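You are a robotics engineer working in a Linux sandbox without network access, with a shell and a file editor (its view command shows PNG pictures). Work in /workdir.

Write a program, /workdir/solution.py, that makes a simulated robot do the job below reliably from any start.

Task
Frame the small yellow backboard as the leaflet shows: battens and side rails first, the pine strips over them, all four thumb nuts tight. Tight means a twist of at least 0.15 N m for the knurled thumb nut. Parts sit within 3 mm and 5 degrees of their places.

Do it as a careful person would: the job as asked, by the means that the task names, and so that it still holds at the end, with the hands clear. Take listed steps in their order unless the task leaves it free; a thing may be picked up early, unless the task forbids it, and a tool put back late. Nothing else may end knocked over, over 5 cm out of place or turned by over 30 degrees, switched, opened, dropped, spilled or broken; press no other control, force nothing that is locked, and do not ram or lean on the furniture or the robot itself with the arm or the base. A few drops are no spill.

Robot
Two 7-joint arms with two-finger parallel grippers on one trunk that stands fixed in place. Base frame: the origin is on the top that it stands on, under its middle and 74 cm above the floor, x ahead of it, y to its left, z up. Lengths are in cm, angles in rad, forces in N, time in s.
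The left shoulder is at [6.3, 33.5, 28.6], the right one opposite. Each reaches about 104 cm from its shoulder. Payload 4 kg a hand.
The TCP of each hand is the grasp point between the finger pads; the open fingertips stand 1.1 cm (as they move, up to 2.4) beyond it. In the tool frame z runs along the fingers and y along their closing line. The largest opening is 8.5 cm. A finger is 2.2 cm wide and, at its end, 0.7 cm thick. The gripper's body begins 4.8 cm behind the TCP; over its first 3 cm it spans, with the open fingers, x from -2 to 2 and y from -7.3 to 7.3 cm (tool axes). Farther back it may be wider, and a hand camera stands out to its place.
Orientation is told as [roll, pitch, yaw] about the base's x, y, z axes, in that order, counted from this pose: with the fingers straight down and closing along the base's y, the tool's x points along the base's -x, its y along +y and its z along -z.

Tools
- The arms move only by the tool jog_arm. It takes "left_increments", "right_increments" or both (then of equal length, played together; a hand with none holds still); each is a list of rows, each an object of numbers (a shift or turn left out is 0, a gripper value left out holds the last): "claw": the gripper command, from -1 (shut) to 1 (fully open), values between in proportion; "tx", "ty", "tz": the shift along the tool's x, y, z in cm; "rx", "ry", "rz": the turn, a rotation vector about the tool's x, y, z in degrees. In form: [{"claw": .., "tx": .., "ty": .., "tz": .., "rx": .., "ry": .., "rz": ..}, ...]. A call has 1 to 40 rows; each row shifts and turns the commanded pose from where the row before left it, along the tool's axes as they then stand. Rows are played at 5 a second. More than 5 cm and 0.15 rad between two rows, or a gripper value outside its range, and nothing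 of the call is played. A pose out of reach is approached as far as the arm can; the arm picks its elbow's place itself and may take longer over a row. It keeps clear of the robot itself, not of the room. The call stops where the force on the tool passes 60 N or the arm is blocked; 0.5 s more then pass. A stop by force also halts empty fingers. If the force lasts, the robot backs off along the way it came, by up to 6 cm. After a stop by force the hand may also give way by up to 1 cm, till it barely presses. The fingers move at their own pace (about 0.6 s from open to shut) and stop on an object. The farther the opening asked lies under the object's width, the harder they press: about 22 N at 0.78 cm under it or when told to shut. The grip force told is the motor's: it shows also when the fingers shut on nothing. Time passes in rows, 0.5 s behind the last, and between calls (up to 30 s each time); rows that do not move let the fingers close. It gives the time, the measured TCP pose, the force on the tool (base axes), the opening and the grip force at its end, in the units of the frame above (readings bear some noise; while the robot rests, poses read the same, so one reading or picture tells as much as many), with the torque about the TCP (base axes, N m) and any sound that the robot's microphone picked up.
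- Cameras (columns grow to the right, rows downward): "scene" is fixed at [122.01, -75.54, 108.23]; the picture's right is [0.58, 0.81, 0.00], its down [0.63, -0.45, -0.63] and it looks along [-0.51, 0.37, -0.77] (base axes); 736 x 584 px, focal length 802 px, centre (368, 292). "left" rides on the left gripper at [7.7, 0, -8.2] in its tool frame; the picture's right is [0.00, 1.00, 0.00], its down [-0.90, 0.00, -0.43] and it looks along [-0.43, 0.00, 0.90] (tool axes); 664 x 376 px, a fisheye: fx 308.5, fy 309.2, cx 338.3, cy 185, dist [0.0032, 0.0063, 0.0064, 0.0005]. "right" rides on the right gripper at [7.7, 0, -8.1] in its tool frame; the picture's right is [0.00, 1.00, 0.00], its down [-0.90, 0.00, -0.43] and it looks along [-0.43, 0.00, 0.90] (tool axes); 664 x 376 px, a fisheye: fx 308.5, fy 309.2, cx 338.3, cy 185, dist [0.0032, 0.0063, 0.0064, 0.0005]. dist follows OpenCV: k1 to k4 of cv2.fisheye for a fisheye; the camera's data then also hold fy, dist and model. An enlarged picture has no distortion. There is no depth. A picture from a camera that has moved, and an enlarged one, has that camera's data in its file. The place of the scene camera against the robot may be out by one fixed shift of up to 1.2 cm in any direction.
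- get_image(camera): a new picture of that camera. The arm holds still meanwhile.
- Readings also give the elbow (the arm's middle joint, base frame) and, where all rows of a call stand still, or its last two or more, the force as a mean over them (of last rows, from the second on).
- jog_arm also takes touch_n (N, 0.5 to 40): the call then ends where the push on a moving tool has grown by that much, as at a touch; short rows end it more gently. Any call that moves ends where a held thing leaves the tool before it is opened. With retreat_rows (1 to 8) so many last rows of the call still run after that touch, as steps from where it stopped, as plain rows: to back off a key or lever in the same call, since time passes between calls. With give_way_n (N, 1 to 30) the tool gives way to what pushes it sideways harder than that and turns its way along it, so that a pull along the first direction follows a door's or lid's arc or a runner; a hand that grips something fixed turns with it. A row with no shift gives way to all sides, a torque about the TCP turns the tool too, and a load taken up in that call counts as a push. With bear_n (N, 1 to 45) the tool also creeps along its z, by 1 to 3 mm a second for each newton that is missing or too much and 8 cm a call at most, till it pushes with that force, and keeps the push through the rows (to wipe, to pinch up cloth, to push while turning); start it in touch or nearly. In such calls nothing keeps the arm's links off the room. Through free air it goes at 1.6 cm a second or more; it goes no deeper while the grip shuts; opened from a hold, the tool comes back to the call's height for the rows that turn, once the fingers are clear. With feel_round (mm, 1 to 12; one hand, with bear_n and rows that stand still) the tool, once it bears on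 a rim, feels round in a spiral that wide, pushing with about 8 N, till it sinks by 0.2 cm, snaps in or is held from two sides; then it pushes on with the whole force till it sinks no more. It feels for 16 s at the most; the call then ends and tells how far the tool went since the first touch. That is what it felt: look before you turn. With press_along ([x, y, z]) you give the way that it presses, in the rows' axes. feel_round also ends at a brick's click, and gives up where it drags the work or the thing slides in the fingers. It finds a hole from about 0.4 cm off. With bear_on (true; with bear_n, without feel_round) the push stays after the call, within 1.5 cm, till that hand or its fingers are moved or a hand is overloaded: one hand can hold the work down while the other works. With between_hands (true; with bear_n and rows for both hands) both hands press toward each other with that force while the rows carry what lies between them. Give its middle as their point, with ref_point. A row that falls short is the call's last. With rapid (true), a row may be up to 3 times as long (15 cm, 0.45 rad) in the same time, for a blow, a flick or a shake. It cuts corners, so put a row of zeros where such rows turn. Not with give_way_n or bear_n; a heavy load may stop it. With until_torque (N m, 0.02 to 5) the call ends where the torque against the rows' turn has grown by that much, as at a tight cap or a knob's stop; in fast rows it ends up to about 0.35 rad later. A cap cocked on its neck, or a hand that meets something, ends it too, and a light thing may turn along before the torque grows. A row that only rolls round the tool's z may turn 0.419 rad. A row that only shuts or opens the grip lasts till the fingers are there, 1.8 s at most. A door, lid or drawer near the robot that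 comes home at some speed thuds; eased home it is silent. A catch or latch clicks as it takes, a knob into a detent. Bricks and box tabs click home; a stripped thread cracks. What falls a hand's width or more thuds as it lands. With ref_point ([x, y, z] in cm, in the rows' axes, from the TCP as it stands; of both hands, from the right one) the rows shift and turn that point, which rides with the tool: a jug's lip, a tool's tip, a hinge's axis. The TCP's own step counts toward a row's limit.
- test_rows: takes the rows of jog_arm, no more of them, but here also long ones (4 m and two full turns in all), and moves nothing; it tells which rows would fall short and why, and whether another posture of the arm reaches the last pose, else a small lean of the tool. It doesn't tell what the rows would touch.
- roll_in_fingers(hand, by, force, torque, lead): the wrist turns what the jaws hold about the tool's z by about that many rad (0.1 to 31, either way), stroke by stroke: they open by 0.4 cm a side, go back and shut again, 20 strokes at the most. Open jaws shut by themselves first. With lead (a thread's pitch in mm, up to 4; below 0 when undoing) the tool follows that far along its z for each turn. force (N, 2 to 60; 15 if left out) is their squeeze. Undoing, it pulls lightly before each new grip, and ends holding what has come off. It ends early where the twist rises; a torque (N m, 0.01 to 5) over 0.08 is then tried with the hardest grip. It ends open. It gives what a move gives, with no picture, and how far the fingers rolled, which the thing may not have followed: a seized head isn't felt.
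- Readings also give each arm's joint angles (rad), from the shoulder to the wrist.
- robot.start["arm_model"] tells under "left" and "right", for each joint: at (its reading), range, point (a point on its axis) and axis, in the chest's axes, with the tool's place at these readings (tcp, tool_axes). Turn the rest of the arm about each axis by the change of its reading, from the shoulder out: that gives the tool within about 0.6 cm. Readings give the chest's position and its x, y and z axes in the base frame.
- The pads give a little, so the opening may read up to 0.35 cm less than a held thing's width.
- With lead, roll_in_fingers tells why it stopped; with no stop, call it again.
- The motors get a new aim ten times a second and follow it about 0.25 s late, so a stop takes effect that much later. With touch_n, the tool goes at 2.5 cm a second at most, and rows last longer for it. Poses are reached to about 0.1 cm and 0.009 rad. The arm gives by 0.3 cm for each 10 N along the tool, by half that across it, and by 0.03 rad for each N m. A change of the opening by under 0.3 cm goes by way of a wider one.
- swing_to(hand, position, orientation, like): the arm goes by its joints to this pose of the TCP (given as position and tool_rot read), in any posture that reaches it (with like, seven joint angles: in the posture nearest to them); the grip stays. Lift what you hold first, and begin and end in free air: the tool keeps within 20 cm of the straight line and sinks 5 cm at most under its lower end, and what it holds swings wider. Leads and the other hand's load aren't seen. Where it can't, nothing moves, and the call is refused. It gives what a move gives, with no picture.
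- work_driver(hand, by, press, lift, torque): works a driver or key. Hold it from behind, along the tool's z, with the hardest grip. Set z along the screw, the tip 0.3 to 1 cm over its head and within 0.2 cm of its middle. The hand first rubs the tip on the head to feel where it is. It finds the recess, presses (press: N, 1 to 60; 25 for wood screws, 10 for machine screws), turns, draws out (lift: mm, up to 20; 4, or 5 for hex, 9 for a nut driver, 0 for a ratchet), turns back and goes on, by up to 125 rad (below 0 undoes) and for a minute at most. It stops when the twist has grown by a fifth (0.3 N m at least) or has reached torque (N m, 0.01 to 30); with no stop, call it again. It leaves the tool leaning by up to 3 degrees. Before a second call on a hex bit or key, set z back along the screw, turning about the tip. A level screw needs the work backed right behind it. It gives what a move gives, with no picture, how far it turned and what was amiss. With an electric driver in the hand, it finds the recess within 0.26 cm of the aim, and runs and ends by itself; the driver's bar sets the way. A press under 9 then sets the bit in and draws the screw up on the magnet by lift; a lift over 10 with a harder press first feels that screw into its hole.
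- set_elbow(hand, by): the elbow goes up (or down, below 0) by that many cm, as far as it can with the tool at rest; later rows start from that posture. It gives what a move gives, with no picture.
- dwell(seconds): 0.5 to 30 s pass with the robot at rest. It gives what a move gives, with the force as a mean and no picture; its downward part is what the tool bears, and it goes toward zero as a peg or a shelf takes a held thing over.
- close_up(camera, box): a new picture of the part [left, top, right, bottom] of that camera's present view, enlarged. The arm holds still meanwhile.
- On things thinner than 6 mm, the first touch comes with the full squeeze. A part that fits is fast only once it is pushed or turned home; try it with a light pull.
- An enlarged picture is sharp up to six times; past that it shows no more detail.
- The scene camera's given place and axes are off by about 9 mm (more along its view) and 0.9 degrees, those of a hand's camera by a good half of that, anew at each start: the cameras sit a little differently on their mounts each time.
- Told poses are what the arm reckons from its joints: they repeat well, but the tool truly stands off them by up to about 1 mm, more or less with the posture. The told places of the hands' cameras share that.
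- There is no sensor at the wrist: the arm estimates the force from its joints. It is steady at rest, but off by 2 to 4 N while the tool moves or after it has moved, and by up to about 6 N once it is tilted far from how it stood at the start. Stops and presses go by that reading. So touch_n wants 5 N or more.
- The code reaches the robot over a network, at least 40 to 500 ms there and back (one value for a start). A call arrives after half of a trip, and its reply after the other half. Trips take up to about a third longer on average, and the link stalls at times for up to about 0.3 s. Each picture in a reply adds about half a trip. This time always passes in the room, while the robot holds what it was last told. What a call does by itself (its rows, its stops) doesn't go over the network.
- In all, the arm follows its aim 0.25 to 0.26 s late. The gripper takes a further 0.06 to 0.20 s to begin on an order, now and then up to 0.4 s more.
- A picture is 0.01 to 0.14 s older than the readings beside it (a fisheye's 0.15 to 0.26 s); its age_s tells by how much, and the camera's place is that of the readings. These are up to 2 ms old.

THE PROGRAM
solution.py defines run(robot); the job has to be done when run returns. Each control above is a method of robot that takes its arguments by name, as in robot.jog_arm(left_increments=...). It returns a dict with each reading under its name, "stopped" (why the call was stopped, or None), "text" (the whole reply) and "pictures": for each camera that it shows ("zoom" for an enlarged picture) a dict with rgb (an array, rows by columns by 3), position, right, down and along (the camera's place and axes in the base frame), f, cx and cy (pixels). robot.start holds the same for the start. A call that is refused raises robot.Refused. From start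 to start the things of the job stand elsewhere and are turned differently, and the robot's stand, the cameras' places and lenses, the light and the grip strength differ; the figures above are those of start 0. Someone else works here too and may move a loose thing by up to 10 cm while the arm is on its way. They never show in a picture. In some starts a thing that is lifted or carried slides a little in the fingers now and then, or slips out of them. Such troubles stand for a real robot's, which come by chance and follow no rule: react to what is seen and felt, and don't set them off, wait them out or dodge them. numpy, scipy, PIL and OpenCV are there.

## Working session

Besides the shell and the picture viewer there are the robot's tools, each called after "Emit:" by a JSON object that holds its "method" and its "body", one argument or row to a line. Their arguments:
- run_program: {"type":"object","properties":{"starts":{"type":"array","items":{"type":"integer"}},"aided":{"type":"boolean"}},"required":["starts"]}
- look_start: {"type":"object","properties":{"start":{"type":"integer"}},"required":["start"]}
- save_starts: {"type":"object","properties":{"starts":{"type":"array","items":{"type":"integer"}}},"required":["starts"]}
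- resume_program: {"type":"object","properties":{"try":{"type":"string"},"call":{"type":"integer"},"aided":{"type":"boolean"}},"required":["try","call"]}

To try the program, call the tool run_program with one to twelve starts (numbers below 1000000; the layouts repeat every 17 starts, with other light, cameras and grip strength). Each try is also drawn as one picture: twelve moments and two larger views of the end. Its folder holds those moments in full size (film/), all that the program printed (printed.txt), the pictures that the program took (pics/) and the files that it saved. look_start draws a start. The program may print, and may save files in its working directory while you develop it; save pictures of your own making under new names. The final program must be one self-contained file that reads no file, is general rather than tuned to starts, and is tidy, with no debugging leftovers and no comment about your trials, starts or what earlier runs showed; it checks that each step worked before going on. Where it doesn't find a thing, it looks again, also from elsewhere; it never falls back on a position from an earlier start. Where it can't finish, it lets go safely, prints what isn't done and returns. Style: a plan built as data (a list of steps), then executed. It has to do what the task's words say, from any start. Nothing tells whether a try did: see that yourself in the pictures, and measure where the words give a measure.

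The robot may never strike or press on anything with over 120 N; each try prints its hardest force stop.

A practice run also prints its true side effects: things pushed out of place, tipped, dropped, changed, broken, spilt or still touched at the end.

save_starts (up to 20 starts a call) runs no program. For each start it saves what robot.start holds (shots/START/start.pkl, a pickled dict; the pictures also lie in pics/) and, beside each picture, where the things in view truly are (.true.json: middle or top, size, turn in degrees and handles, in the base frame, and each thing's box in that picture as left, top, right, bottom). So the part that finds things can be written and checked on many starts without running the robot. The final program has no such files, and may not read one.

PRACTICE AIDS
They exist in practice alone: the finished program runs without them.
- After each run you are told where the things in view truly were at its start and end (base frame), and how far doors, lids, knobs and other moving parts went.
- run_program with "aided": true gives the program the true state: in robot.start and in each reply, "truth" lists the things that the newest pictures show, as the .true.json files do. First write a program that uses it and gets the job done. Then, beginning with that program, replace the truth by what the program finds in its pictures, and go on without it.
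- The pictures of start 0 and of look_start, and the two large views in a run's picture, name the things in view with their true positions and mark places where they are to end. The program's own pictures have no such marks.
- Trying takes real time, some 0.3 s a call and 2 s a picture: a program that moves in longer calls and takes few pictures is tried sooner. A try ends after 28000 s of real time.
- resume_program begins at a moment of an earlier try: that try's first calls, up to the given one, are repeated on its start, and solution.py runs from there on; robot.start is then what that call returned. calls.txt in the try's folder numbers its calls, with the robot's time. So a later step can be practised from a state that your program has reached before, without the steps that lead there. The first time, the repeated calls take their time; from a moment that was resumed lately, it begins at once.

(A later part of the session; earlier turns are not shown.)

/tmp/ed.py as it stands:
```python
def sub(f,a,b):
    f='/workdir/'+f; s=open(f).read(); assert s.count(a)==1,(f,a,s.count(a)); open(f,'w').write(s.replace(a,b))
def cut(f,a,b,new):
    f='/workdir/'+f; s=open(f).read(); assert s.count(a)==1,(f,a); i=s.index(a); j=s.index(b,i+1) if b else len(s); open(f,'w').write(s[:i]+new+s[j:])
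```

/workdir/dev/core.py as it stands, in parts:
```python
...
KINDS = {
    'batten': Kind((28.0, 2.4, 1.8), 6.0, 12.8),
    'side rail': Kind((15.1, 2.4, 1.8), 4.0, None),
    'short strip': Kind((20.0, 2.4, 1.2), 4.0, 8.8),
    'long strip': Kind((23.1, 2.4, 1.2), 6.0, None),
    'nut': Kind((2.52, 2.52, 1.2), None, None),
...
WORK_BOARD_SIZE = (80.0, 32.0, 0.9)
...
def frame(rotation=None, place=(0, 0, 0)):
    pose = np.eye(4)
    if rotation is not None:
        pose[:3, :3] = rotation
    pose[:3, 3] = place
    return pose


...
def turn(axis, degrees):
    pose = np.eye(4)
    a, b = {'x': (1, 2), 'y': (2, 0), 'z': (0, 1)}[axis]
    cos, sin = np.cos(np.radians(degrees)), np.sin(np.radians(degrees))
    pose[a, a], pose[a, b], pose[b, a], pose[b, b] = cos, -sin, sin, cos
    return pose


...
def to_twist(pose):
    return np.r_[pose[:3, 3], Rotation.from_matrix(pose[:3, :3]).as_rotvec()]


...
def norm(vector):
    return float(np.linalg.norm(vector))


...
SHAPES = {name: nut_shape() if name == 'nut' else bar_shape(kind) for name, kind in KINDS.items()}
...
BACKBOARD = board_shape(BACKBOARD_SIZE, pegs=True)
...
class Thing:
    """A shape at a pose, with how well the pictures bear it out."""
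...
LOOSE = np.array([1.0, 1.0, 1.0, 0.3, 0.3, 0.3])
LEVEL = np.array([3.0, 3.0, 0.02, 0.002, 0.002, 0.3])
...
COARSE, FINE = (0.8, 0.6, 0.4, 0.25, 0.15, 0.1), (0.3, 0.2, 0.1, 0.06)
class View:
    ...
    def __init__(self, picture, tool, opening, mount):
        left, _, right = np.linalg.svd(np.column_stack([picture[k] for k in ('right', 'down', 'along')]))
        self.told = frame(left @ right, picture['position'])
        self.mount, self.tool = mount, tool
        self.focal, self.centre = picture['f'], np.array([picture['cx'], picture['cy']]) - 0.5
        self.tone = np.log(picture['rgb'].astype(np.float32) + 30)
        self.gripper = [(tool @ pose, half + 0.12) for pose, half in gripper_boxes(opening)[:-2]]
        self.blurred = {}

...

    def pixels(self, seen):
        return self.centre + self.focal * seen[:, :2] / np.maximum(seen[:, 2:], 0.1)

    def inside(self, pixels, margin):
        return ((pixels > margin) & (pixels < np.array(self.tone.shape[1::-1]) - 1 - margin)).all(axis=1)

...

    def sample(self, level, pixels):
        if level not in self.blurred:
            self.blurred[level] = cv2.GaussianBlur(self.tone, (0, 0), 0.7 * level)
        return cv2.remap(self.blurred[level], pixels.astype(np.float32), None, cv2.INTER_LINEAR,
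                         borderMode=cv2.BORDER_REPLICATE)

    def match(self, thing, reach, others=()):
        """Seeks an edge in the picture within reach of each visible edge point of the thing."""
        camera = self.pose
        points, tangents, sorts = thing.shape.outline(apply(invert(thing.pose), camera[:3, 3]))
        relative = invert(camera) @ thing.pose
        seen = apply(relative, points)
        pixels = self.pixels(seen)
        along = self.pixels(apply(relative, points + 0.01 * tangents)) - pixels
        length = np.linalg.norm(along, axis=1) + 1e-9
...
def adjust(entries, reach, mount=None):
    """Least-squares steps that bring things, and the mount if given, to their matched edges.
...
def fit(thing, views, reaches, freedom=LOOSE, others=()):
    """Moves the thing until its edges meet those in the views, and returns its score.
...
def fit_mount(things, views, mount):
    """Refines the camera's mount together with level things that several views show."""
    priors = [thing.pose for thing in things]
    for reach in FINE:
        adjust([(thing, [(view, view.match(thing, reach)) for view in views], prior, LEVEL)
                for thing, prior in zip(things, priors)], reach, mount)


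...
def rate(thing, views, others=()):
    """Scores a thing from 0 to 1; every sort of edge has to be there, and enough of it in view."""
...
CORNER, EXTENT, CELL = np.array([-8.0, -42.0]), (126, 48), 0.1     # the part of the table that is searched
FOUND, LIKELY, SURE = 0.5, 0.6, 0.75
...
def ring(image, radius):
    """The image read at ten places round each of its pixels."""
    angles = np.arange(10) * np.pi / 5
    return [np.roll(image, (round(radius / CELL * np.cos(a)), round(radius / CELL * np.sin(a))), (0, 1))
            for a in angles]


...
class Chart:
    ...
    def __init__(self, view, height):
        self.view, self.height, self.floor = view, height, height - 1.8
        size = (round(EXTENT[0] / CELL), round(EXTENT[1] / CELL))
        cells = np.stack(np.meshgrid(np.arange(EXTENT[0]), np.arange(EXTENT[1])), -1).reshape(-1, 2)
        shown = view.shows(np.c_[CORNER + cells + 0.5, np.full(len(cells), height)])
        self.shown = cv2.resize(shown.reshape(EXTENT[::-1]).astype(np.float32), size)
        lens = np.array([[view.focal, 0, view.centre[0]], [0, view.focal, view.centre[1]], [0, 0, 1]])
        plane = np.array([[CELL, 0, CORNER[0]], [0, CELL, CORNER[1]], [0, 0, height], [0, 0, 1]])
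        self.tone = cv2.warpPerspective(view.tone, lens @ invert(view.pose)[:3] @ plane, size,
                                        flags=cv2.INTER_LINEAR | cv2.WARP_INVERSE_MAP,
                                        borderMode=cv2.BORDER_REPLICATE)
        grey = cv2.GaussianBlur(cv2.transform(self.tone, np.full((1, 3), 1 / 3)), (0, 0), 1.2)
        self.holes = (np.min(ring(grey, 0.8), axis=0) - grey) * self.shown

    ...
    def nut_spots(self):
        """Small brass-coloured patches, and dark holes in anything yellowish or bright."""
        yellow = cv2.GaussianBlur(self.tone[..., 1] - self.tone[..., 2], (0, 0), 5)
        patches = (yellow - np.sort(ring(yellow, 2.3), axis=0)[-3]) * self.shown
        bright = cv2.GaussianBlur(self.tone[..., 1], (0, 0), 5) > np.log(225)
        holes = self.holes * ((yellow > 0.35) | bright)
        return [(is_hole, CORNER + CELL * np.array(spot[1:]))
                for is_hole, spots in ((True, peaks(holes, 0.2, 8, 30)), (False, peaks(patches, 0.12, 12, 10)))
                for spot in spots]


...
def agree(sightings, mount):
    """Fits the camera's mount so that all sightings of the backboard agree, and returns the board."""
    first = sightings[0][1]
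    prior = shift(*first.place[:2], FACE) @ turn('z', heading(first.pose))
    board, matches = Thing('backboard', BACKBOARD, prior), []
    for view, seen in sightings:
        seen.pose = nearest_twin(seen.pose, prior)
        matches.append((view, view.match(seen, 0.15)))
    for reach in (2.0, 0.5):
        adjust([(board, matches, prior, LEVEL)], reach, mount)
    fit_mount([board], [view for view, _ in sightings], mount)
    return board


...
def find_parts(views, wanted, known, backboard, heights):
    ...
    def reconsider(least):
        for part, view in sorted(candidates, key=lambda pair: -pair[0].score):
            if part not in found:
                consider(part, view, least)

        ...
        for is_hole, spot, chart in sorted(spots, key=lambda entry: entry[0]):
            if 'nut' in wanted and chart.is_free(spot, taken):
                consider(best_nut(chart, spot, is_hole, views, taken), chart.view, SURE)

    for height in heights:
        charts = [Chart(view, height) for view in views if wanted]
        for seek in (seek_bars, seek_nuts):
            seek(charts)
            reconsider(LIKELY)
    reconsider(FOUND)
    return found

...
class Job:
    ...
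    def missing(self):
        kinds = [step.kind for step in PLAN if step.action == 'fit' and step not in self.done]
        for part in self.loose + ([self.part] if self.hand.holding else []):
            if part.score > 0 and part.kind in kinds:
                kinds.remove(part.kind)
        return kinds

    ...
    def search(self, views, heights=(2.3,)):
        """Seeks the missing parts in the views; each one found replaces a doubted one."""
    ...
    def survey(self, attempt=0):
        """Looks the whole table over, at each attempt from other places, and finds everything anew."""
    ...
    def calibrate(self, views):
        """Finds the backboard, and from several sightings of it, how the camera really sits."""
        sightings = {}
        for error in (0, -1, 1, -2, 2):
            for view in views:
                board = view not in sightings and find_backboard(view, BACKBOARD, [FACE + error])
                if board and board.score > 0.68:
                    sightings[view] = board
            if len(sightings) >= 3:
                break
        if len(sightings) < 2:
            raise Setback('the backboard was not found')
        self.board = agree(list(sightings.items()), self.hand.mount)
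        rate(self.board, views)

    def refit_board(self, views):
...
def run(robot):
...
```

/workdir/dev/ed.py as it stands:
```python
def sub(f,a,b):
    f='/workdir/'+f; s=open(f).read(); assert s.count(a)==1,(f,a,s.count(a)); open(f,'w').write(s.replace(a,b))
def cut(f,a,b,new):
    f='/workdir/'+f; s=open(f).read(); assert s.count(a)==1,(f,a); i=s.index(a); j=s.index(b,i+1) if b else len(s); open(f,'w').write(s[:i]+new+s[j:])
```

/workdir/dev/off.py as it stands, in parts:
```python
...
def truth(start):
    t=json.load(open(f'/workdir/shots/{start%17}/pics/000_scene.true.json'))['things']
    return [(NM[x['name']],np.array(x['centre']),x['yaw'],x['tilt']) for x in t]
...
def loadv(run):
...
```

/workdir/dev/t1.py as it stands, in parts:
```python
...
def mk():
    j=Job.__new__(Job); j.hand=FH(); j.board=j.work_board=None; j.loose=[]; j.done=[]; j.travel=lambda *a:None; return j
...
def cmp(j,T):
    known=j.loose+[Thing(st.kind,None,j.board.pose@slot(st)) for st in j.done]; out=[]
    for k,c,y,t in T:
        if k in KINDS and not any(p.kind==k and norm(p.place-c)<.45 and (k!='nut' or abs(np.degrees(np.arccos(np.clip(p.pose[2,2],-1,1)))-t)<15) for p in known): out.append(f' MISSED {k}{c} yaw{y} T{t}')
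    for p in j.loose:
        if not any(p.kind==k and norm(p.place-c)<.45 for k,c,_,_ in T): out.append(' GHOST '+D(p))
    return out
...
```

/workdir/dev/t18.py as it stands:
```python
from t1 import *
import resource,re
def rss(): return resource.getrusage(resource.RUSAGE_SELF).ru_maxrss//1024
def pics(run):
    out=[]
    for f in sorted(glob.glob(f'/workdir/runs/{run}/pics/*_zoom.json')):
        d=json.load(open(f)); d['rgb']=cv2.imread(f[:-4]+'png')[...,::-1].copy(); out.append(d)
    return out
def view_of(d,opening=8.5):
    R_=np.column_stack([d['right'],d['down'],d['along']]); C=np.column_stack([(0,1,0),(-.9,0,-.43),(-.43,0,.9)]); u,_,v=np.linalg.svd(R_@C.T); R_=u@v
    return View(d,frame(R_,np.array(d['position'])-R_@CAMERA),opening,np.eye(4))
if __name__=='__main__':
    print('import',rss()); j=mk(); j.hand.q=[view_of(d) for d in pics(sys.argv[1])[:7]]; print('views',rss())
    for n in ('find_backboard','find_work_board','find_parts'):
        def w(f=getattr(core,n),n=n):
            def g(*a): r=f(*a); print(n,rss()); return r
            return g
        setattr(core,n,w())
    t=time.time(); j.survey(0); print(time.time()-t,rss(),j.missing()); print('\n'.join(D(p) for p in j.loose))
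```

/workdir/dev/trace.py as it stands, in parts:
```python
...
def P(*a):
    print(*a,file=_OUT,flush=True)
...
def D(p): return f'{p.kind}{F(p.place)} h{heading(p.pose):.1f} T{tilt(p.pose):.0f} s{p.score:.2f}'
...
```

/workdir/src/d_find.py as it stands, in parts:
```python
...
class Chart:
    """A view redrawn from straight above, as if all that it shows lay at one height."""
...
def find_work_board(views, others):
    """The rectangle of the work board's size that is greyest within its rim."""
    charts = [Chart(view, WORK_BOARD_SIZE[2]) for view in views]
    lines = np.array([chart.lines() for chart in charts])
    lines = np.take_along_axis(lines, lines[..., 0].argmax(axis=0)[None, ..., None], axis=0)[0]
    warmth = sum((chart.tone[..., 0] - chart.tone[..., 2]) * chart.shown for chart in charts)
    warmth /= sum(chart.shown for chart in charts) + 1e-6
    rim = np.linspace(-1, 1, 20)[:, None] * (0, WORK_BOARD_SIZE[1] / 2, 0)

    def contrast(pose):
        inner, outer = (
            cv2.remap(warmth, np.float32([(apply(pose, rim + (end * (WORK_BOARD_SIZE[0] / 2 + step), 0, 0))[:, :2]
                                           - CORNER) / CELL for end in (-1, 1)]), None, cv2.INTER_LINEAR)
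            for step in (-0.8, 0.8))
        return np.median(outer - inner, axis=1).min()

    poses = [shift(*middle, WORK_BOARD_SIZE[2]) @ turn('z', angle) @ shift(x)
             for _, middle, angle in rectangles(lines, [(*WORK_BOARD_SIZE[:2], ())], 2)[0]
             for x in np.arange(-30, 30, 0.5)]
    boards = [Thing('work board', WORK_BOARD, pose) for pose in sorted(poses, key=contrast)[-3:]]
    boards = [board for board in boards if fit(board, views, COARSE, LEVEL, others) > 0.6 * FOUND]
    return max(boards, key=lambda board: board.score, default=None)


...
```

View /workdir/runs/tmp/v.png

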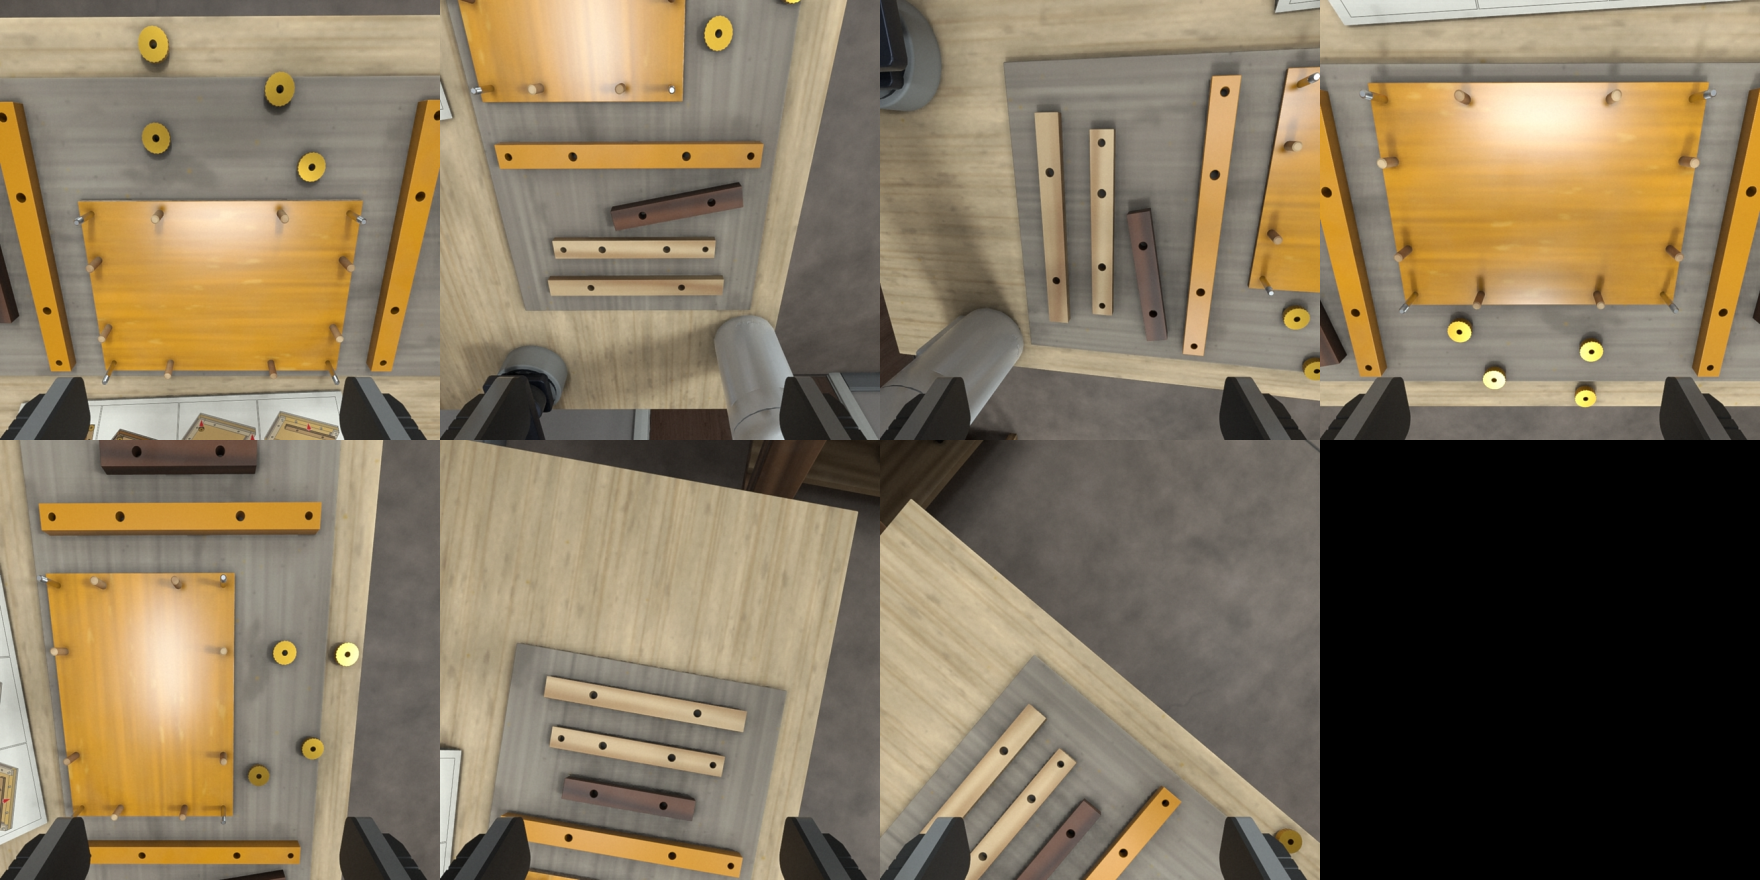

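```bash
cd /workdir; python3 - <<'E'
import glob,re
for d in sorted(glob.glob('runs/022_*')):
    T=[(int(m[1]),int(m[2])) for m in re.finditer(r' t(\d+)/(\d+)',open(d+'/out.txt').read())]
    print(d,max((b[1]-a[1],b[0]-a[0],i) for i,(a,b) in enumerate(zip(T,T[1:]))))
E
grep -h -A12 -m1 SURVEY runs/022_*/out.txt | grep -o -E "mount[^ ]*| s[0-9.]+" | tr -d '\n' | sed 's/mount/\n/g'; echo
cd dev; cat > t19.py <<'E'
from t18 import *
V=[view_of(d) for d in pics(sys.argv[1])[:7]]; j=mk()
for v in V: v.mount=j.hand.mount
j.calibrate(V); print(to_twist(j.hand.mount).round(3),D(j.board))
print([round(rate(Thing('b',BACKBOARD,j.board.pose),[v]),2) for v in V])
for k,c,y,t in truth(273):
    if k in KINDS:
        p=Thing(k,SHAPES[k],frame(place=c)@turn('z',y)); fit(p,V,COARSE[2:],LOOSE); o=[]
        for v in V:
            q=Thing(k,SHAPES[k],p.pose); s=rate(q,[v]); s2=fit(q,[v],COARSE[2:],LEVEL)
            o.append(f'{s:.2f}>{s2:.2f}{(q.place-p.place)[:2].round(2)}' if s2>.3 else '-')
        print(D(p)[:50],*o)
E
python3 t19.py 022_start273
```

```text
runs/022_start273 (5, 4, 6)
runs/022_start274 (144, 32, 16)
runs/022_start275 (188, 33, 16)
runs/022_start277 (167, 33, 16)
runs/022_start278 (190, 33, 16)
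runs/022_start279 (166, 33, 16)
runs/022_start281 (168, 33, 16)
runs/022_start283 (143, 26, 16)
runs/022_start284 (140, 25, 16)
runs/022_start286 (180, 32, 16)
runs/022_start287 (139, 24, 16)
runs/022_start288 (146, 26, 16)

[0.048,0.246,-0.454,-0.008,-0.007,0.002] s0.78 s0.57 s0.78 s0.78 s0.88 s0.88 s0.77 s0.84 s0.81 s0.72 s0.93 s0.83 s0.79 s0.82
[-0.071,0.01,-0.045,0.005,-0.003,0.004] s0.78 s0.67 s0.88 s0.78 s0.79 s0.90 s0.75 s0.90 s0.83 s0.68 s0.74 s0.74 s0.70 s0.66
[0.478,-0.052,0.681,0.006,-0.001,0.005] s0.81 s0.53 s0.86 s0.86 s0.81 s0.87 s0.82 s0.83 s0.76 s0.69 s0.91 s0.90 s0.87 s0.84
[0.126,-0.37,1.209,0.014,-0.003,-0.004] s0.86 s0.68 s0.94 s0.94 s0.91 s0.90 s0.94 s0.89 s0.88 s0.84 s0.93 s0.92 s0.94 s0.93
[-0.748,0.196,-0.458,-0.002,-0.006,0.] s0.81 s0.65 s0.85 s0.77 s0.96 s0.87 s0.90 s0.86 s0.76 s0.91 s0.85 s0.92 s0.89 s0.69
[-0.211,-0.277,-0.187,0.004,0.009,0.008] s0.79 s0.63 s0.89 s0.80 s0.91 s0.82 s0.81 s0.85 s0.72 s0.72 s0.79 s0.86 s0.75 s0.68
[0.168,0.557,0.621,-0.006,0.,0.004] s0.82 s0.65 s0.85 s0.82 s0.89 s0.95 s0.92 s0.93 s0.83 s0.79 s0.86 s0.91 s0.93 s0.76
[0.293,0.049,-0.353,0.004,-0.009,0.001] s0.85 s0.59 s0.83 s0.84 s0.88 s0.83 s0.85 s0.76 s0.75 s0.83 s0.84 s0.82 s0.83 s0.84
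[-0.858,0.03,-0.004,-0.002,0.004,-0.001] s0.77 s0.51 s0.88 s0.85 s0.73 s0.71 s0.68 s0.71 s0.66 s0.65 s0.75 s0.92 s0.89 s0.82
[0.261,-0.354,0.493,0.003,0.01,-0.001] s0.82 s0.67 s0.95 s0.85 s0.83 s0.84 s0.86 s0.83 s0.88 s0.83 s0.94 s0.95 s0.82 s0.92
[-0.023,0.188,-0.252,0.006,0.004,-0.002] s0.82 s0.71 s0.96 s0.87 s0.90 s0.90 s0.93 s0.85 s0.87 s0.86 s0.97 s0.92 s0.84 s0.91
[ 0.378 -0.007 -0.54   0.009 -0.009  0.013] backboard[ 52.06 -12.49   1.8 ] h-1 T0 s0.77
[0.77, 0.36, 0.32, 0.9, 0.88, 0.46, 0.0]
batten[ 33.03 -17.11   1.93] h89 T1 s0.65 0.47>0.93[-0.    0.33] 0.88>0.91[-0.   -0.03] 0.81>0.86[-0.   -0.03] 0.24>0.93[-0.02  0.36] 0.28>0.92[0.01 0.34] - -
batten[ 71.02 -17.22   1.86] h89 T1 s0.73 0.95>0.95[0. 0.] - - 0.95>0.97[-0.   -0.01] 0.93>0.94[ 0.01 -0.  ] 0.29>0.92[-0.05  0.39] 0.23>0.93[0.14 0.36]
side rail[ 27.3  -22.17   1.92] h-80 T1 s0.85 - 0.88>0.90[-0.02  0.01] 0.89>0.90[ 0.01 -0.  ] 0.24>0.88[-0.08  0.44] 0.40>0.42[0.   0.03] - -
side rail[ 76.51 -16.91   1.94] h89 T1 s0.57 0.28>0.85[-0.   -0.46] - - - 0.26>0.88[-0.   -0.38] 0.77>0.79[-0.02  0.01] 0.51>0.88[ 0.14 -0.01]
short strip[ 22.01 -17.02   1.54] h89 T4 s0.90 - 0.93>0.93[-0.01  0.01] 0.87>0.87[ 0.01 -0.01] - - - -
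short strip[ 82.13 -17.02   2.02] h90 T9 s0.73 - - - - - 0.73>0.74[-0.02  0.02] 0.72>0.79[ 0.09 -0.07]
long strip[ 16.57 -16.96   1.61] h89 T1 s0.89 - 0.88>0.89[-0.02  0.01] 0.90>0.90[ 0.01 -0.01] - - - -
long strip[ 87.5  -17.07   2.12] h89 T5 s0.75 - - - - - 0.79>0.80[-0.02  0.01] 0.63>0.72[ 0.13 -0.07]
nut[ 43.31 -25.51   1.58] h73 T2 s0.67 0.97>0.96[-0.  0.] 0.20>0.97[-0.   -0.35] 0.18>0.96[ 0.02 -0.36] 0.95>0.95[-0.01  0.01] 0.93>0.94[ 0.03 -0.  ] - -
nut[ 46.6  -31.86   1.56] h178 T5 s0.83 0.97>0.97[-0.    0.01] - 0.26>0.85[ 0.07 -0.36] 0.91>0.91[-0.02 -0.01] 0.89>0.92[ 0.03 -0.  ] - -
nut[ 57.42 -35.4    0.68] h68 T4 s0.78 0.88>0.90[-0.02  0.  ] - - 0.90>0.92[-0.01 -0.02] 0.92>0.93[0.02 0.02] - 0.11>0.55[0.24 0.38]
nut[ 57.7  -28.19   1.56] h82 T4 s0.96 0.95>0.96[-0.01  0.01] - - 0.94>0.93[-0.02 -0.01] 0.98>0.98[ 0.02 -0.  ] - -
```

```bash
cd /workdir/dev; cp core.py core_old.py; cat > e.py <<'E'
from ed import *
sub('src/c_vision.py',"""        self.tone = np.log(picture['rgb'].astype(np.float32) + 30)
""","""        self.rgb = picture['rgb']
""")
sub('src/c_vision.py',"""    def pixels(self, seen):
""","""    def tone(self):
        return cv2.LUT(self.rgb, np.log(np.arange(256, dtype=np.float32) + 30))

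    def pixels(self, seen):
""")
sub('src/c_vision.py',"self.tone.shape[1::-1]","self.rgb.shape[1::-1]")
sub('src/c_vision.py',"""        self.rgb = picture['rgb']
""","""        self.rgb = np.ascontiguousarray(picture['rgb'], np.uint8)
""")
cut('src/c_vision.py',"    def sample(self, level, pixels):","    def match(self",'''    def sample(self, level, pixels):
        """The tone at the pixels, blurred over about `level` pixels; heavy blurs are kept smaller."""
        stride = max(1, level // 2)
        if level not in self.blurred:
            self.blurred[level] = np.uint16(1e4 * cv2.GaussianBlur(self.tone(), (0, 0), 0.7 * level)[::stride, ::stride])
        return np.float32(1e-4) * cv2.remap(self.blurred[level], np.float32(pixels / stride), None, cv2.INTER_LINEAR,
                                            borderMode=cv2.BORDER_REPLICATE)

''')
sub('src/d_find.py',"cv2.warpPerspective(view.tone, ","cv2.warpPerspective(view.tone(), ")
sub('src/d_find.py',"""    return [np.roll(image, (round(radius / CELL * np.cos(a)), round(radius / CELL * np.sin(a))), (0, 1))
            for a in angles]""","""    return (np.roll(image, (round(radius / CELL * np.cos(a)), round(radius / CELL * np.sin(a))), (0, 1))
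            for a in angles)""")
sub('src/d_find.py',"np.min(ring(grey, 0.8), axis=0)","functools.reduce(np.minimum, ring(grey, 0.8))")
sub('src/d_find.py',"""        patches = (yellow - np.sort(ring(yellow, 2.3), axis=0)[-3]) * self.shown
""","""        first = second = third = np.float32(-9)
        for around in ring(yellow, 2.3):
            first, second, third = np.maximum(first, around), np.clip(around, second, first), np.clip(around, third, second)
        patches = (yellow - third) * self.shown
""")
sub('src/d_find.py',"""            reconsider(LIKELY)
""","""            reconsider(LIKELY)
        charts.clear()
""")
sub('src/c_vision.py',"""    for reach in FINE:
        adjust([(thing, [(view, view.match(thing, reach))""","""    for reach in (0.5, *FINE):
        adjust([(thing, [(view, view.match(thing, reach))""")
sub('src/g_job.py',"""        self.board = agree(list(sightings.items()), self.hand.mount)
""","""        self.board = agree(list(sightings.items()), self.hand.mount)
        fit_mount([self.board], views, self.hand.mount)
""")
sub('src/d_find.py',"""    fit_mount([board], [view for view, _ in sightings], mount)
""","")
E
python3 e.py; cd ..; dev/build.sh -n; cd dev; python3 t19.py 022_start273 | head -4;  python3 t18.py 022_start273
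```

```text
[ 0.353  0.016 -0.49   0.01  -0.007  0.001] backboard[ 52.   -12.49   1.77] h0 T0 s0.85
[0.76, 0.89, 0.91, 0.88, 0.86, 0.5, 0.0]
batten[ 33.   -17.     1.79] h90 T1 s0.90 0.89>0.95[ 0.03 -0.01] 0.94>0.95[-0.01  0.01] 0.85>0.86[ 0.02 -0.01] 0.88>0.96[-0.05 -0.  ] 0.93>0.94[-0.01 -0.01] - -
batten[ 70.99 -17.01   1.83] h90 T0 s0.92 0.90>0.97[0.04 0.01] - - 0.89>0.94[-0.02  0.04] 0.93>0.94[0.01 0.01] 0.93>0.93[-0.01 -0.02] 0.93>0.94[-0.01 -0.02]
import 80
views 93
find_backboard 169
find_backboard 176
find_backboard 181
find_backboard 181
find_backboard 184
find_backboard 191
find_backboard 196
find_work_board 325
find_parts 325
19.956218719482422 325 []
short strip[ 82.   -17.02   1.48] h90 T0 s0.94
batten[ 33.   -17.     1.78] h90 T0 s0.90
long strip[ 87.51 -17.01   1.45] h90 T0 s0.95
batten[ 71.   -17.01   1.81] h90 T0 s0.92
long strip[ 16.52 -17.02   1.49] h90 T0 s0.91
short strip[ 22.03 -17.01   1.5 ] h90 T0 s0.94
side rail[ 76.5  -17.02   1.85] h90 T0 s0.85
side rail[ 27.32 -22.1    1.82] h101 T0 s0.89
nut[ 43.41 -25.6    1.47] h-1 T0 s0.95
nut[ 57.81 -28.11   1.48] h1 T0 s0.95
nut[ 57.62 -35.33   0.57] h0 T0 s0.93
nut[ 46.81 -31.9    1.48] h1 T0 s0.92
```

```bash
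cd /workdir/dev; cat > e.py <<'E'
from ed import *
cut('src/d_find.py',"    charts = [Chart(view, WORK_BOARD_SIZE[2]) for view in views]","    rim = np.linspace",'''    lines, warmth, shown = None, 0.0, 1e-6
    for chart in (Chart(view, WORK_BOARD_SIZE[2]) for view in views):
        own = chart.lines()
        lines = own if lines is None else np.where(own[..., :1] > lines[..., :1], own, lines)
        warmth += (chart.tone[..., 0] - chart.tone[..., 2]) * chart.shown
        shown += chart.shown
    warmth /= shown
''')
sub('src/d_find.py',"""        first = second = third = np.float32(-9)
        for around in ring(yellow, 2.3):
            first, second, third = np.maximum(first, around), np.clip(around, second, first), np.clip(around, third, second)
        patches = (yellow - third) * self.shown
""","""        around = np.array(list(ring(yellow, 2.3)), np.float16)
        around.partition(-3, axis=0)
        patches = (yellow - around[-3]) * self.shown
""")
sub('src/c_vision.py',"""            self.blurred[level] = np.uint16(1e4 * cv2.GaussianBlur(self.tone(), (0, 0), 0.7 * level)[::stride, ::stride])
""","""            blurred = cv2.GaussianBlur(self.tone(), (0, 0), 0.7 * level)
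            self.blurred[level] = np.uint16(1e4 * blurred[::stride, ::stride])
""")
E
python3 e.py; cd ..; dev/build.sh -n; cd dev; python3 t18.py 022_start273 | grep -v backb | head -5
cat > t20.py <<'E'
from t1 import *
import multiprocessing as mp, io, contextlib, resource
def one(run):
    try:
        V=loadv(run); j=mk(); j.hand.q=[V[k] for k in range(7)]; t=time.process_time(); j.survey(0)
    except Exception as e: return f'{run} {e!r}'
    T=truth(int(run.split('start')[1])); sc=[p.score for p in j.loose]
    err=max(min(norm(p.place-c) for k,c,_,_ in T if k==p.kind) for p in j.loose)
    old=re.search(r'SURVEY mount(\S+)',open(f'/workdir/runs/{run}/out.txt').read())[1]
    return f'{run} {time.process_time()-t:.0f}s {resource.getrusage(resource.RUSAGE_SELF).ru_maxrss//1024}MB min{min(sc):.2f} med{np.median(sc):.2f} err{err:.2f} dm{norm((to_twist(j.hand.mount)-eval(old))[:3]):.2f} {j.missing() or ""}'+' '.join(cmp(j,T))
if __name__=='__main__':
    runs=[d.split('/')[-2] for a in sys.argv[1:] for d in sorted(glob.glob(f'/workdir/runs/{a}*/views.pkl'))]
    with mp.Pool(2,maxtasksperchild=1) as P:
        for r in P.imap(one,runs): print(r,flush=True)
E
timeout 560 python3 t20.py 022 020 019 016
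```

```text
import 80
views 93
find_work_board 223
find_parts 279
19.84190821647644 279 []
022_start274 21s 263MB min0.80 med0.88 err0.23 dm0.02 
022_start275 22s 254MB min0.72 med0.87 err0.12 dm0.02 
022_start277 26s 275MB min0.68 med0.85 err0.10 dm0.01 
022_start278 34s 279MB min0.83 med0.92 err0.09 dm0.02 
022_start279 21s 286MB min0.80 med0.91 err0.20 dm0.03 
022_start281 25s 279MB min0.76 med0.86 err0.26 dm0.03 
022_start283 25s 268MB min0.75 med0.91 err0.10 dm0.02 
022_start284 19s 271MB min0.75 med0.83 err0.11 dm0.01 
022_start286 20s 263MB min0.78 med0.87 err0.17 dm0.04 
022_start287 21s 271MB min0.83 med0.90 err0.21 dm0.01 
022_start288 22s 274MB min0.83 med0.90 err0.47 dm0.02  MISSED long strip[ 94.1 -23.8   1.2] yaw110.0 T7  GHOST long strip[ 93.68 -23.91   1.36] h110 T8 s0.85
020_start258 23s 269MB min0.75 med0.87 err0.13 dm0.02 
020_start262 21s 275MB min0.82 med0.90 err0.18 dm0.03 
020_start264 25s 289MB min0.72 med0.87 err0.17 dm0.04 
020_start266 31s 270MB min0.69 med0.81 err0.77 dm0.13  MISSED long strip[ 90.5 -16.1   1.5] yaw-89.0 T0  GHOST long strip[ 91.01 -16.18   0.93] h91 T10 s0.85
020_start267 19s 267MB min0.84 med0.89 err0.21 dm0.01 
020_start268 20s 267MB min0.75 med0.78 err0.23 dm0.01 
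020_start269 26s 281MB min0.77 med0.86 err0.12 dm0.03 
020_start271 23s 288MB min0.80 med0.87 err0.10 dm0.01 
019_start238 20s 274MB min0.87 med0.93 err0.09 dm0.05 
019_start239 21s 261MB min0.85 med0.92 err0.07 dm0.02 
019_start240 22s 279MB min0.80 med0.88 err0.15 dm0.02 
019_start241 35s 292MB min0.82 med0.91 err0.11 dm0.01 
019_start242 21s 277MB min0.86 med0.92 err0.08 dm0.02 
019_start243 23s 271MB min0.78 med0.91 err0.11 dm0.04 
019_start244 20s 280MB min0.76 med0.88 err0.10 dm0.03 
019_start245 18s 282MB min0.77 med0.86 err0.25 dm0.01 
019_start246 23s 273MB min0.80 med0.87 err0.29 dm0.02 
019_start248 23s 275MB min0.85 med0.90 err0.08 dm0.05 
019_start251 20s 275MB min0.85 med0.90 err0.08 dm0.01 
019_start253 20s 264MB min0.82 med0.90 err0.31 dm0.05 
016_start70 20s 285MB min0.76 med0.89 err0.11 dm0.03 
016_start77 25s 274MB min0.73 med0.88 err0.21 dm0.02 
016_start79 27s 271MB min0.78 med0.90 err0.13 dm0.02 
016_start80 17s 263MB min0.88 med0.93 err0.08 dm0.03 
```

```bash
cd /workdir; for r in 020_start266 022_start288; do grep -m1 -A14 SURVEY runs/$r/out.txt | grep -E "SURVEY|long|MISS|GHOST" | cut -c1-170; grep -E "recheck.*long strip\[9" runs/$r/out.txt | head -3; done; grep -h -E "MISSED|GHOST" runs/022_*/out.txt | cut -c1-120; grep -n -B12 -A3 "fell short" runs/022_start279/out.txt | cut -c1-230 | head -40
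```

```text
SURVEY mount[-0.366,0.615,0.159,0.007,0.008,0.012] backboard[52.23,-14.95,1.78] h0.1 T0 s0.75 work board[51.99,-17.23,0.9] h-0.1 T0 s0.36
  long strip[16.63,-17.15,1.55] h89.3 T0 s0.80
  long strip[90.48,-16.3,1.72] h90.6 T10 s0.74
 recheck long strip[90.46,-16.45,1.57] h91.1 T1 s0.85; short strip[85.59,-21.78,1.42] h92.9 T0 s0.89
 recheck long strip[90.35,-16.39,1.59] h91.2 T1 s0.88
SURVEY mount[-0.023,0.188,-0.252,0.006,0.004,-0.002] backboard[51.83,-12.58,1.78] h-0.1 T0 s0.82 work board[51.73,-17.08,0.88] h-0.1 T0 s0.71
  long strip[16.28,-17.01,1.51] h89.9 T0 s0.90
  long strip[93.72,-23.88,1.25] h109.8 T7 s0.87
 recheck long strip[93.91,-24.04,1.18] h109.3 T7 s0.89
 recheck long strip[90.46,-26.4,1.18] h139.3 T7 s0.00
 recheck long strip[95.88,-22.1,1.35] h-0.0 T4 s0.93
 MISSED long strip[92.4,-14.3,1.4] yaw-74.0 T11
 GHOST long strip[92.07,-14.27,2.1] h105.4 T11 s0.77
 MISSED nut[37.8,-4.1,5.9] yaw-37.0 T0
 MISSED nut[63.4,-3.4,6.] yaw11.0 T0
 MISSED nut[39.2,-3.7,6.] yaw-173.0 T0
 MISSED nut[46.,-26.5,6.] yaw112.0 T0
 MISSED nut[47.5,-0.9,6.] yaw91.0 T0
651- line_up [64.86,-21.2,7.27] yaw171.1 l-1.2 r3.0 d62 vs board [64.83,-21.32,7.27]
652-   #463 jog_5  [64.85,-21.14,8.85] yaw171.4 l-1.3 r3.0 d62 F[0.,0.,0.] Mz0.04 o2.48 q[-0.1,1.1,-0.8,1.1,-2.4,-1.3,2.3] t870/1261 
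653-   #464 jog_2  [64.86,-21.21,8.79] yaw171.0 l-1.0 r3.2 d62 F[0.,-1.,-1.] Mz0.13 o2.48 q[-0.1,1.1,-0.8,1.1,-2.4,-1.3,2.3] t871/1263 
654-   #465 jog_6 {'bear_n': 5.0} [64.87,-21.2,7.97] yaw171.0 l-0.9 r3.0 d62 F[-1.,-3.,6.] Mz0.09 o2.48 q[-0.1,1.1,-0.8,1.1,-2.4,-1.3,2.3] t873/1271 
655-   #466 roll {'by': 3, 'force': 15, 'torque': 0.28, 'lead': 1.0} [64.82,-21.21,7.42] yaw359.1 l1.7 r-3.1 d62 F[1.,-2.,-1.] Mz0.02 o3.72 q[0.,1.,-0.5,1.1,-2.6,-1.2,-0.5] t882/1311 fingers rolled: 3.002 | strokes: 2
656-   #467 jog_2  [64.83,-21.21,7.43] yaw359.1 l1.6 r-3.1 d62 F[0.,-2.,-1.] Mz0.04 o3.93 q[0.,1.,-0.5,1.1,-2.6,-1.2,-0.5] t884/1314 
657-   #468 jog_4  [64.8,-21.21,11.54] yaw359.1 l1.6 r-3.1 d63 F[0.,0.,0.] Mz-0.08 o3.93 q[0.,1.,-0.5,1.1,-2.6,-1.3,-0.5] t886/1315 
658-   #469 jog_12  [51.7,-11.3,26.52] yaw280.0 l-0.0 r0.1 d58 F[1.,-1.,0.] Mz0.11 o8.52 q[0.1,0.6,-0.5,1.3,-2.9,-1.3,-2.1] t889/1319 
659-   #470 jog_1  [51.72,-11.32,26.45] yaw280.1 l-0.0 r0.0 d58 F[1.,0.,0.] Mz0.13 o8.52 q[0.1,0.6,-0.5,1.3,-2.9,-1.3,-2.1] t890/1320 
660-   #471 PIC 89
661- overlook backboard[52.02,-12.51,1.77] h-0.0 T0 s0.70
662-   #472 jog_16  [59.98,-18.32,16.17] yaw203.2 l0.2 r-0.5 d59 F[1.,-1.,0.] Mz0.12 o8.52 q[0.2,0.7,-0.1,1.3,-3.1,-1.1,-3.1] t894/1326 
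663: !! glance the arm fell short
664: !! carry_out the arm fell short
665-=== STEP 11 fit nut attempt 1 after call 472
666-   #473 jog_17  [59.97,-18.73,16.34] yaw202.8 l0.2 r-0.5 d59 F[0.,-1.,0.] Mz0.12 o8.52 q[0.2,0.7,-0.1,1.3,-3.1,-1.1,-3.1] t896/1327 
667-   #474 jog_7  [59.96,-18.72,30.08] yaw202.8 l0.3 r-0.5 d64 F[1.,0.,0.] Mz0.00 o8.52 q[0.2,0.6,-0.1,1.,-3.1,-1.5,-3.] t898/1329 
```

```bash
cd /workdir; python3 - <<'E'
import glob,re
for d in sorted(glob.glob('runs/022_*')+glob.glob('runs/020_*')+glob.glob('runs/019_*')):
    L=open(d+'/out.txt').read().split('\n'); prev=1
    for i,l in enumerate(L):
        m=re.search(r' q\[(.*?)\]',l)
        if m:
            q=eval(m[1]); 
            if q[5]<0 and prev>=0: print(d,i,l[:150])
            prev=q[5]
E
n=$(grep -n "#4[23][0-9] " runs/022_start279/out.txt | head -1 | cut -d: -f1); sed -n "$((n-10)),$((n+60))p" runs/022_start279/out.txt | grep -v -E "PIC|jog_1 |held before"| sed -E 's/ F\[[^]]*\] Mz[^ ]*//' | cut -c1-170
```

```text
runs/019_start241 626    #460 jog_11  [39.36,-12.8,16.77] yaw240.5 l40.3 r0.5 d26 F[2.,-1.,-3.] Mz0.23 o8.51 q[-0.7,0.5,-1.1,2.4,0.6,-0.1,0.2] t735/1402 
runs/019_start241 676    #495 jog_19  [39.11,-12.53,16.88] yaw239.8 l40.1 r0.1 d26 F[4.,0.,-3.] Mz0.40 o8.51 q[-0.7,0.5,-1.1,2.4,0.6,-0.1,0.2] t813/1497 
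runs/019_start244 308    #216 jog_6  [93.34,-6.63,4.93] yaw196.6 l60.1 r-0.0 d65 F[-2.,1.,1.] Mz-0.04 o0.00 q[0.2,1.3,-0.2,1.,-0.4,-0.2,0.5] t311/549 
runs/019_start245 595    #425 jog_26  [42.44,-31.32,6.05] yaw224.8 l60.0 r-0.2 d26 F[2.,2.,-3.] Mz-0.43 o2.33 q[-0.9,1.,-0.2,2.5,1.3,-0.9,0.5] t687/1192 
runs/019_start246 367    #259 jog_25  [72.99,-21.24,6.36] yaw255.0 l60.2 r-0.5 d62 F[-2.,-2.,-1.] Mz-0.01 o2.44 q[-0.2,1.2,0.1,1.1,1.8,-1.3,-0.9] t413/716 
runs/020_start271 738    #496 jog_12  [72.48,-27.59,6.28] yaw179.9 l40.0 r-0.2 d47 F[2.,1.,-1.] Mz0.26 o2.40 q[0.2,0.8,0.2,1.8,0.2,-0.2,-0.4] t981/1542 
runs/022_start278 309    #217 jog_6  [93.33,-6.59,4.85] yaw196.8 l60.2 r0.0 d65 F[-1.,-2.,1.] Mz0.04 o0.00 q[0.2,1.3,-0.2,1.,-0.3,-0.2,0.5] t380/662 
runs/022_start279 625    #445 jog_17  [34.92,-28.08,4.64] yaw134.9 l60.2 r-0.3 d27 F[1.,0.,-2.] Mz0.02 o2.31 q[1.6,1.1,0.5,2.5,-1.9,-0.5,-0.2] t834/1205 
runs/022_start288 329    #232 jog_11  [73.82,-27.56,6.46] yaw179.6 l39.9 r-0.1 d48 F[0.,-1.,-2.] Mz0.37 o2.39 q[0.2,0.8,0.1,1.7,0.,-0.1,-0.2] t338/573 
 held [0.07,0.,1.97] rot[1.6,0.3,71.3] s0.86 handy=True
 line_up [39.15,-21.27,7.42] yaw181.3 l-1.4 r1.3 d37 vs board [39.16,-21.36,7.42]
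   #415 jog_5  [39.23,-21.29,9.] yaw181.1 l-1.2 r1.6 d38 o2.48 q[0.6,0.5,0.4,2.1,-0.2,0.6,-0.1] t774/1108 
   #416 jog_2  [39.14,-21.23,8.99] yaw181.6 l-1.6 r1.3 d38 o2.48 q[0.6,0.5,0.4,2.1,-0.2,0.6,-0.1] t775/1109 
   #417 jog_2  [39.11,-21.26,8.97] yaw181.2 l-1.6 r1.3 d38 o2.48 q[0.6,0.5,0.4,2.1,-0.2,0.6,-0.1] t776/1111 
   #418 jog_6 {'bear_n': 5.0} [39.15,-21.27,7.99] yaw181.2 l-1.6 r1.2 d38 o2.48 q[0.6,0.5,0.3,2.1,-0.3,0.6,-0.1] t778/1115 
   #419 roll {'by': 3, 'force': 15, 'torque': 0.28, 'lead': 1.0} [39.2,-21.26,7.95] yaw9.5 l1.5 r-0.9 d38 o3.76 q[1.,0.7,1.,2.1,-0.8,0.8,-2.5] t788/1149 fingers rolled: 3
   #420 jog_6  [39.21,-21.3,7.94] yaw117.9 l0.3 r1.8 d38 o3.76 q[0.1,0.5,-0.4,2.1,0.3,0.6,-1.8] t790/1152 
   #421 jog_2  [39.21,-21.28,7.96] yaw117.7 l0.3 r1.7 d38 o3.88 q[0.1,0.5,-0.4,2.1,0.3,0.6,-1.8] t792/1154 
   #422 jog_4  [39.25,-21.27,11.93] yaw117.7 l0.3 r1.7 d39 o3.88 q[0.,0.4,-0.4,2.1,0.3,0.7,-1.7] t794/1156 
   #423 jog_7  [52.54,-13.75,26.55] yaw117.7 l-0.0 r0.3 d58 o8.52 q[0.1,0.5,-0.4,1.3,0.2,1.3,-1.7] t796/1158 
 overlook backboard[51.89,-12.59,1.75] h0.1 T0 s0.73
   #426 jog_10  [37.59,-21.45,11.91] yaw180.3 l0.1 r0.1 d37 o8.52 q[-0.2,0.5,-0.7,2.1,0.5,0.7,-0.8] t801/1163 
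 SIGHT nut[39.12,-21.34,5.97] h0.1 T1 s0.84 gap0.50 err[0.,0.05,0.5,0.,0.,0.]
=== STEP 11 fit nut attempt 0 after call 428
 grasp nut[41.72,-34.14,1.26] h5.3 T90 s0.75 -> c10.2 [41.79,-34.92,3.13] yaw95.3 l-0.5 r0.0 d36 o4.3 skew0 x-0.8
   #430 set_ {'by': 15} [37.69,-21.43,11.93] yaw180.2 l0.1 r-0.0 d37 o8.52 q[0.3,0.4,-0.1,2.1,0.1,0.6,-0.4] t806/1170 
   #431 jog_13  [41.79,-35.04,16.11] yaw95.3 l-0.6 r-0.2 d40 o8.52 q[0.2,0.3,0.3,2.,-0.1,0.8,-1.3] t809/1173 
   #434 jog_11  [42.58,-34.35,20.13] yaw164.9 l-0.8 r-0.1 d43 o8.52 q[0.,0.3,0.1,1.9,0.,1.,-0.2] t814/1178 
 recheck nut[41.69,-34.19,1.26] h5.3 T90 s0.89
 search  missing []
 grasp nut[41.69,-34.19,1.26] h5.3 T90 s0.89 -> c10.2 [41.76,-34.97,3.13] yaw95.3 l-0.3 r0.0 d36 o4.3 skew0 x-0.8
   #438 jog_11  [41.78,-34.96,6.14] yaw95.6 l-0.0 r0.2 d37 o4.32 q[0.2,0.5,0.3,2.1,-0.3,0.5,-1.1] t820/1184 
   #439 jog_8 {'touch_n': 9.0} [41.78,-34.99,3.18] yaw95.2 l-0.4 r-0.2 d36 o4.35 q[0.1,0.6,0.2,2.2,-0.4,0.4,-1.1] t822/1186 
   #440 jog_2  [41.78,-34.98,3.15] yaw95.2 l-0.4 r-0.2 d36 o2.31 q[0.1,0.6,0.2,2.2,-0.4,0.4,-1.1] t824/1188 
   #441 jog_8  [41.81,-35.01,4.63] yaw95.2 l-0.4 r-0.2 d36 o2.31 q[0.1,0.6,0.3,2.1,-0.3,0.5,-1.1] t826/1190 
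 held [-0.74,0.02,1.92] rot[67.7,69.4,67.9] s0.95 handy=False
   #445 jog_17  [34.92,-28.08,4.64] yaw134.9 l60.2 r-0.3 d27 o2.31 q[1.6,1.1,0.5,2.5,-1.9,-0.5,-0.2] t834/1205 
   #446 jog_4 {'touch_n': 6.0} [34.86,-28.17,3.43] yaw135.3 l59.9 r-0.3 d27 o2.31 q[1.6,1.2,0.6,2.5,-1.8,-0.4,-0.3] t836/1209 
   #447 jog_2  [34.87,-28.17,3.42] yaw135.3 l59.9 r-0.2 d27 o3.72 q[1.6,1.2,0.6,2.5,-1.8,-0.4,-0.3] t838/1212 
   #448 jog_8  [33.09,-26.39,6.88] yaw135.3 l59.8 r-0.3 d27 o3.72 q[1.6,1.,0.5,2.4,-2.,-0.6,-0.1] t840/1214 
 set down nut[35.77,-29.09,1.5] h44.2 T0 s0.89
 grasp nut[35.77,-29.09,1.5] h44.2 T0 s0.89 -> c0.0 [35.77,-29.09,3.55] yaw75.0 l-0.0 r0.0 d31 o4.3 skew0 x0.0
   #450 jog_13  [35.69,-29.03,16.61] yaw75.1 l0.2 r-0.1 d35 o8.52 q[-0.1,0.2,-0.3,2.2,-3.1,-0.8,1.1] t844/1219 
 recheck nut[35.57,-28.87,1.45] h44.1 T0 s0.97
 search  missing []
 grasp nut[35.57,-28.87,1.45] h44.1 T0 s0.97 -> c0.0 [35.57,-28.87,3.5] yaw75.0 l-0.0 r-0.0 d30 o4.3 skew0 x0.0
   #454 jog_4  [35.61,-28.83,6.5] yaw74.5 l-0.3 r0.3 d31 o4.32 q[-0.2,0.5,-0.4,2.3,-2.7,-0.4,0.7] t848/1226 
   #455 jog_7 {'touch_n': 9.0} [35.61,-28.9,3.47] yaw75.2 l-0.2 r-0.2 d30 o4.32 q[-0.1,0.6,-0.3,2.3,-2.6,-0.3,0.7] t851/1229 
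   #456 jog_2  [35.64,-28.89,3.5] yaw75.2 l0.3 r-0.1 d31 o2.48 q[-0.1,0.6,-0.3,2.3,-2.6,-0.3,0.7] t853/1231 
   #457 jog_8  [35.64,-28.85,4.99] yaw75.1 l0.3 r-0.1 d31 o2.48 q[-0.1,0.5,-0.3,2.3,-2.7,-0.4,0.7] t855/1235 
 held [0.,0.02,1.96] rot[2.2,0.3,31.1] s0.93 handy=True
   #460 jog_40  [62.97,-20.99,9.64] yaw171.1 l-0.9 r2.1 d60 o2.48 q[-0.2,1.,-0.8,1.2,-2.4,-1.3,2.3] t866/1254 
 held [-0.02,-0.01,1.96] rot[2.9,0.1,31.1] s0.89 handy=True
 line_up [64.86,-21.2,7.27] yaw171.1 l-1.2 r3.0 d62 vs board [64.83,-21.32,7.27]
   #463 jog_5  [64.85,-21.14,8.85] yaw171.4 l-1.3 r3.0 d62 o2.48 q[-0.1,1.1,-0.8,1.1,-2.4,-1.3,2.3] t870/1261 
   #464 jog_2  [64.86,-21.21,8.79] yaw171.0 l-1.0 r3.2 d62 o2.48 q[-0.1,1.1,-0.8,1.1,-2.4,-1.3,2.3] t871/1263 
   #465 jog_6 {'bear_n': 5.0} [64.87,-21.2,7.97] yaw171.0 l-0.9 r3.0 d62 o2.48 q[-0.1,1.1,-0.8,1.1,-2.4,-1.3,2.3] t873/1271 
   #466 roll {'by': 3, 'force': 15, 'torque': 0.28, 'lead': 1.0} [64.82,-21.21,7.42] yaw359.1 l1.7 r-3.1 d62 o3.72 q[0.,1.,-0.5,1.1,-2.6,-1.2,-0.5] t882/1311 fingers roll
```

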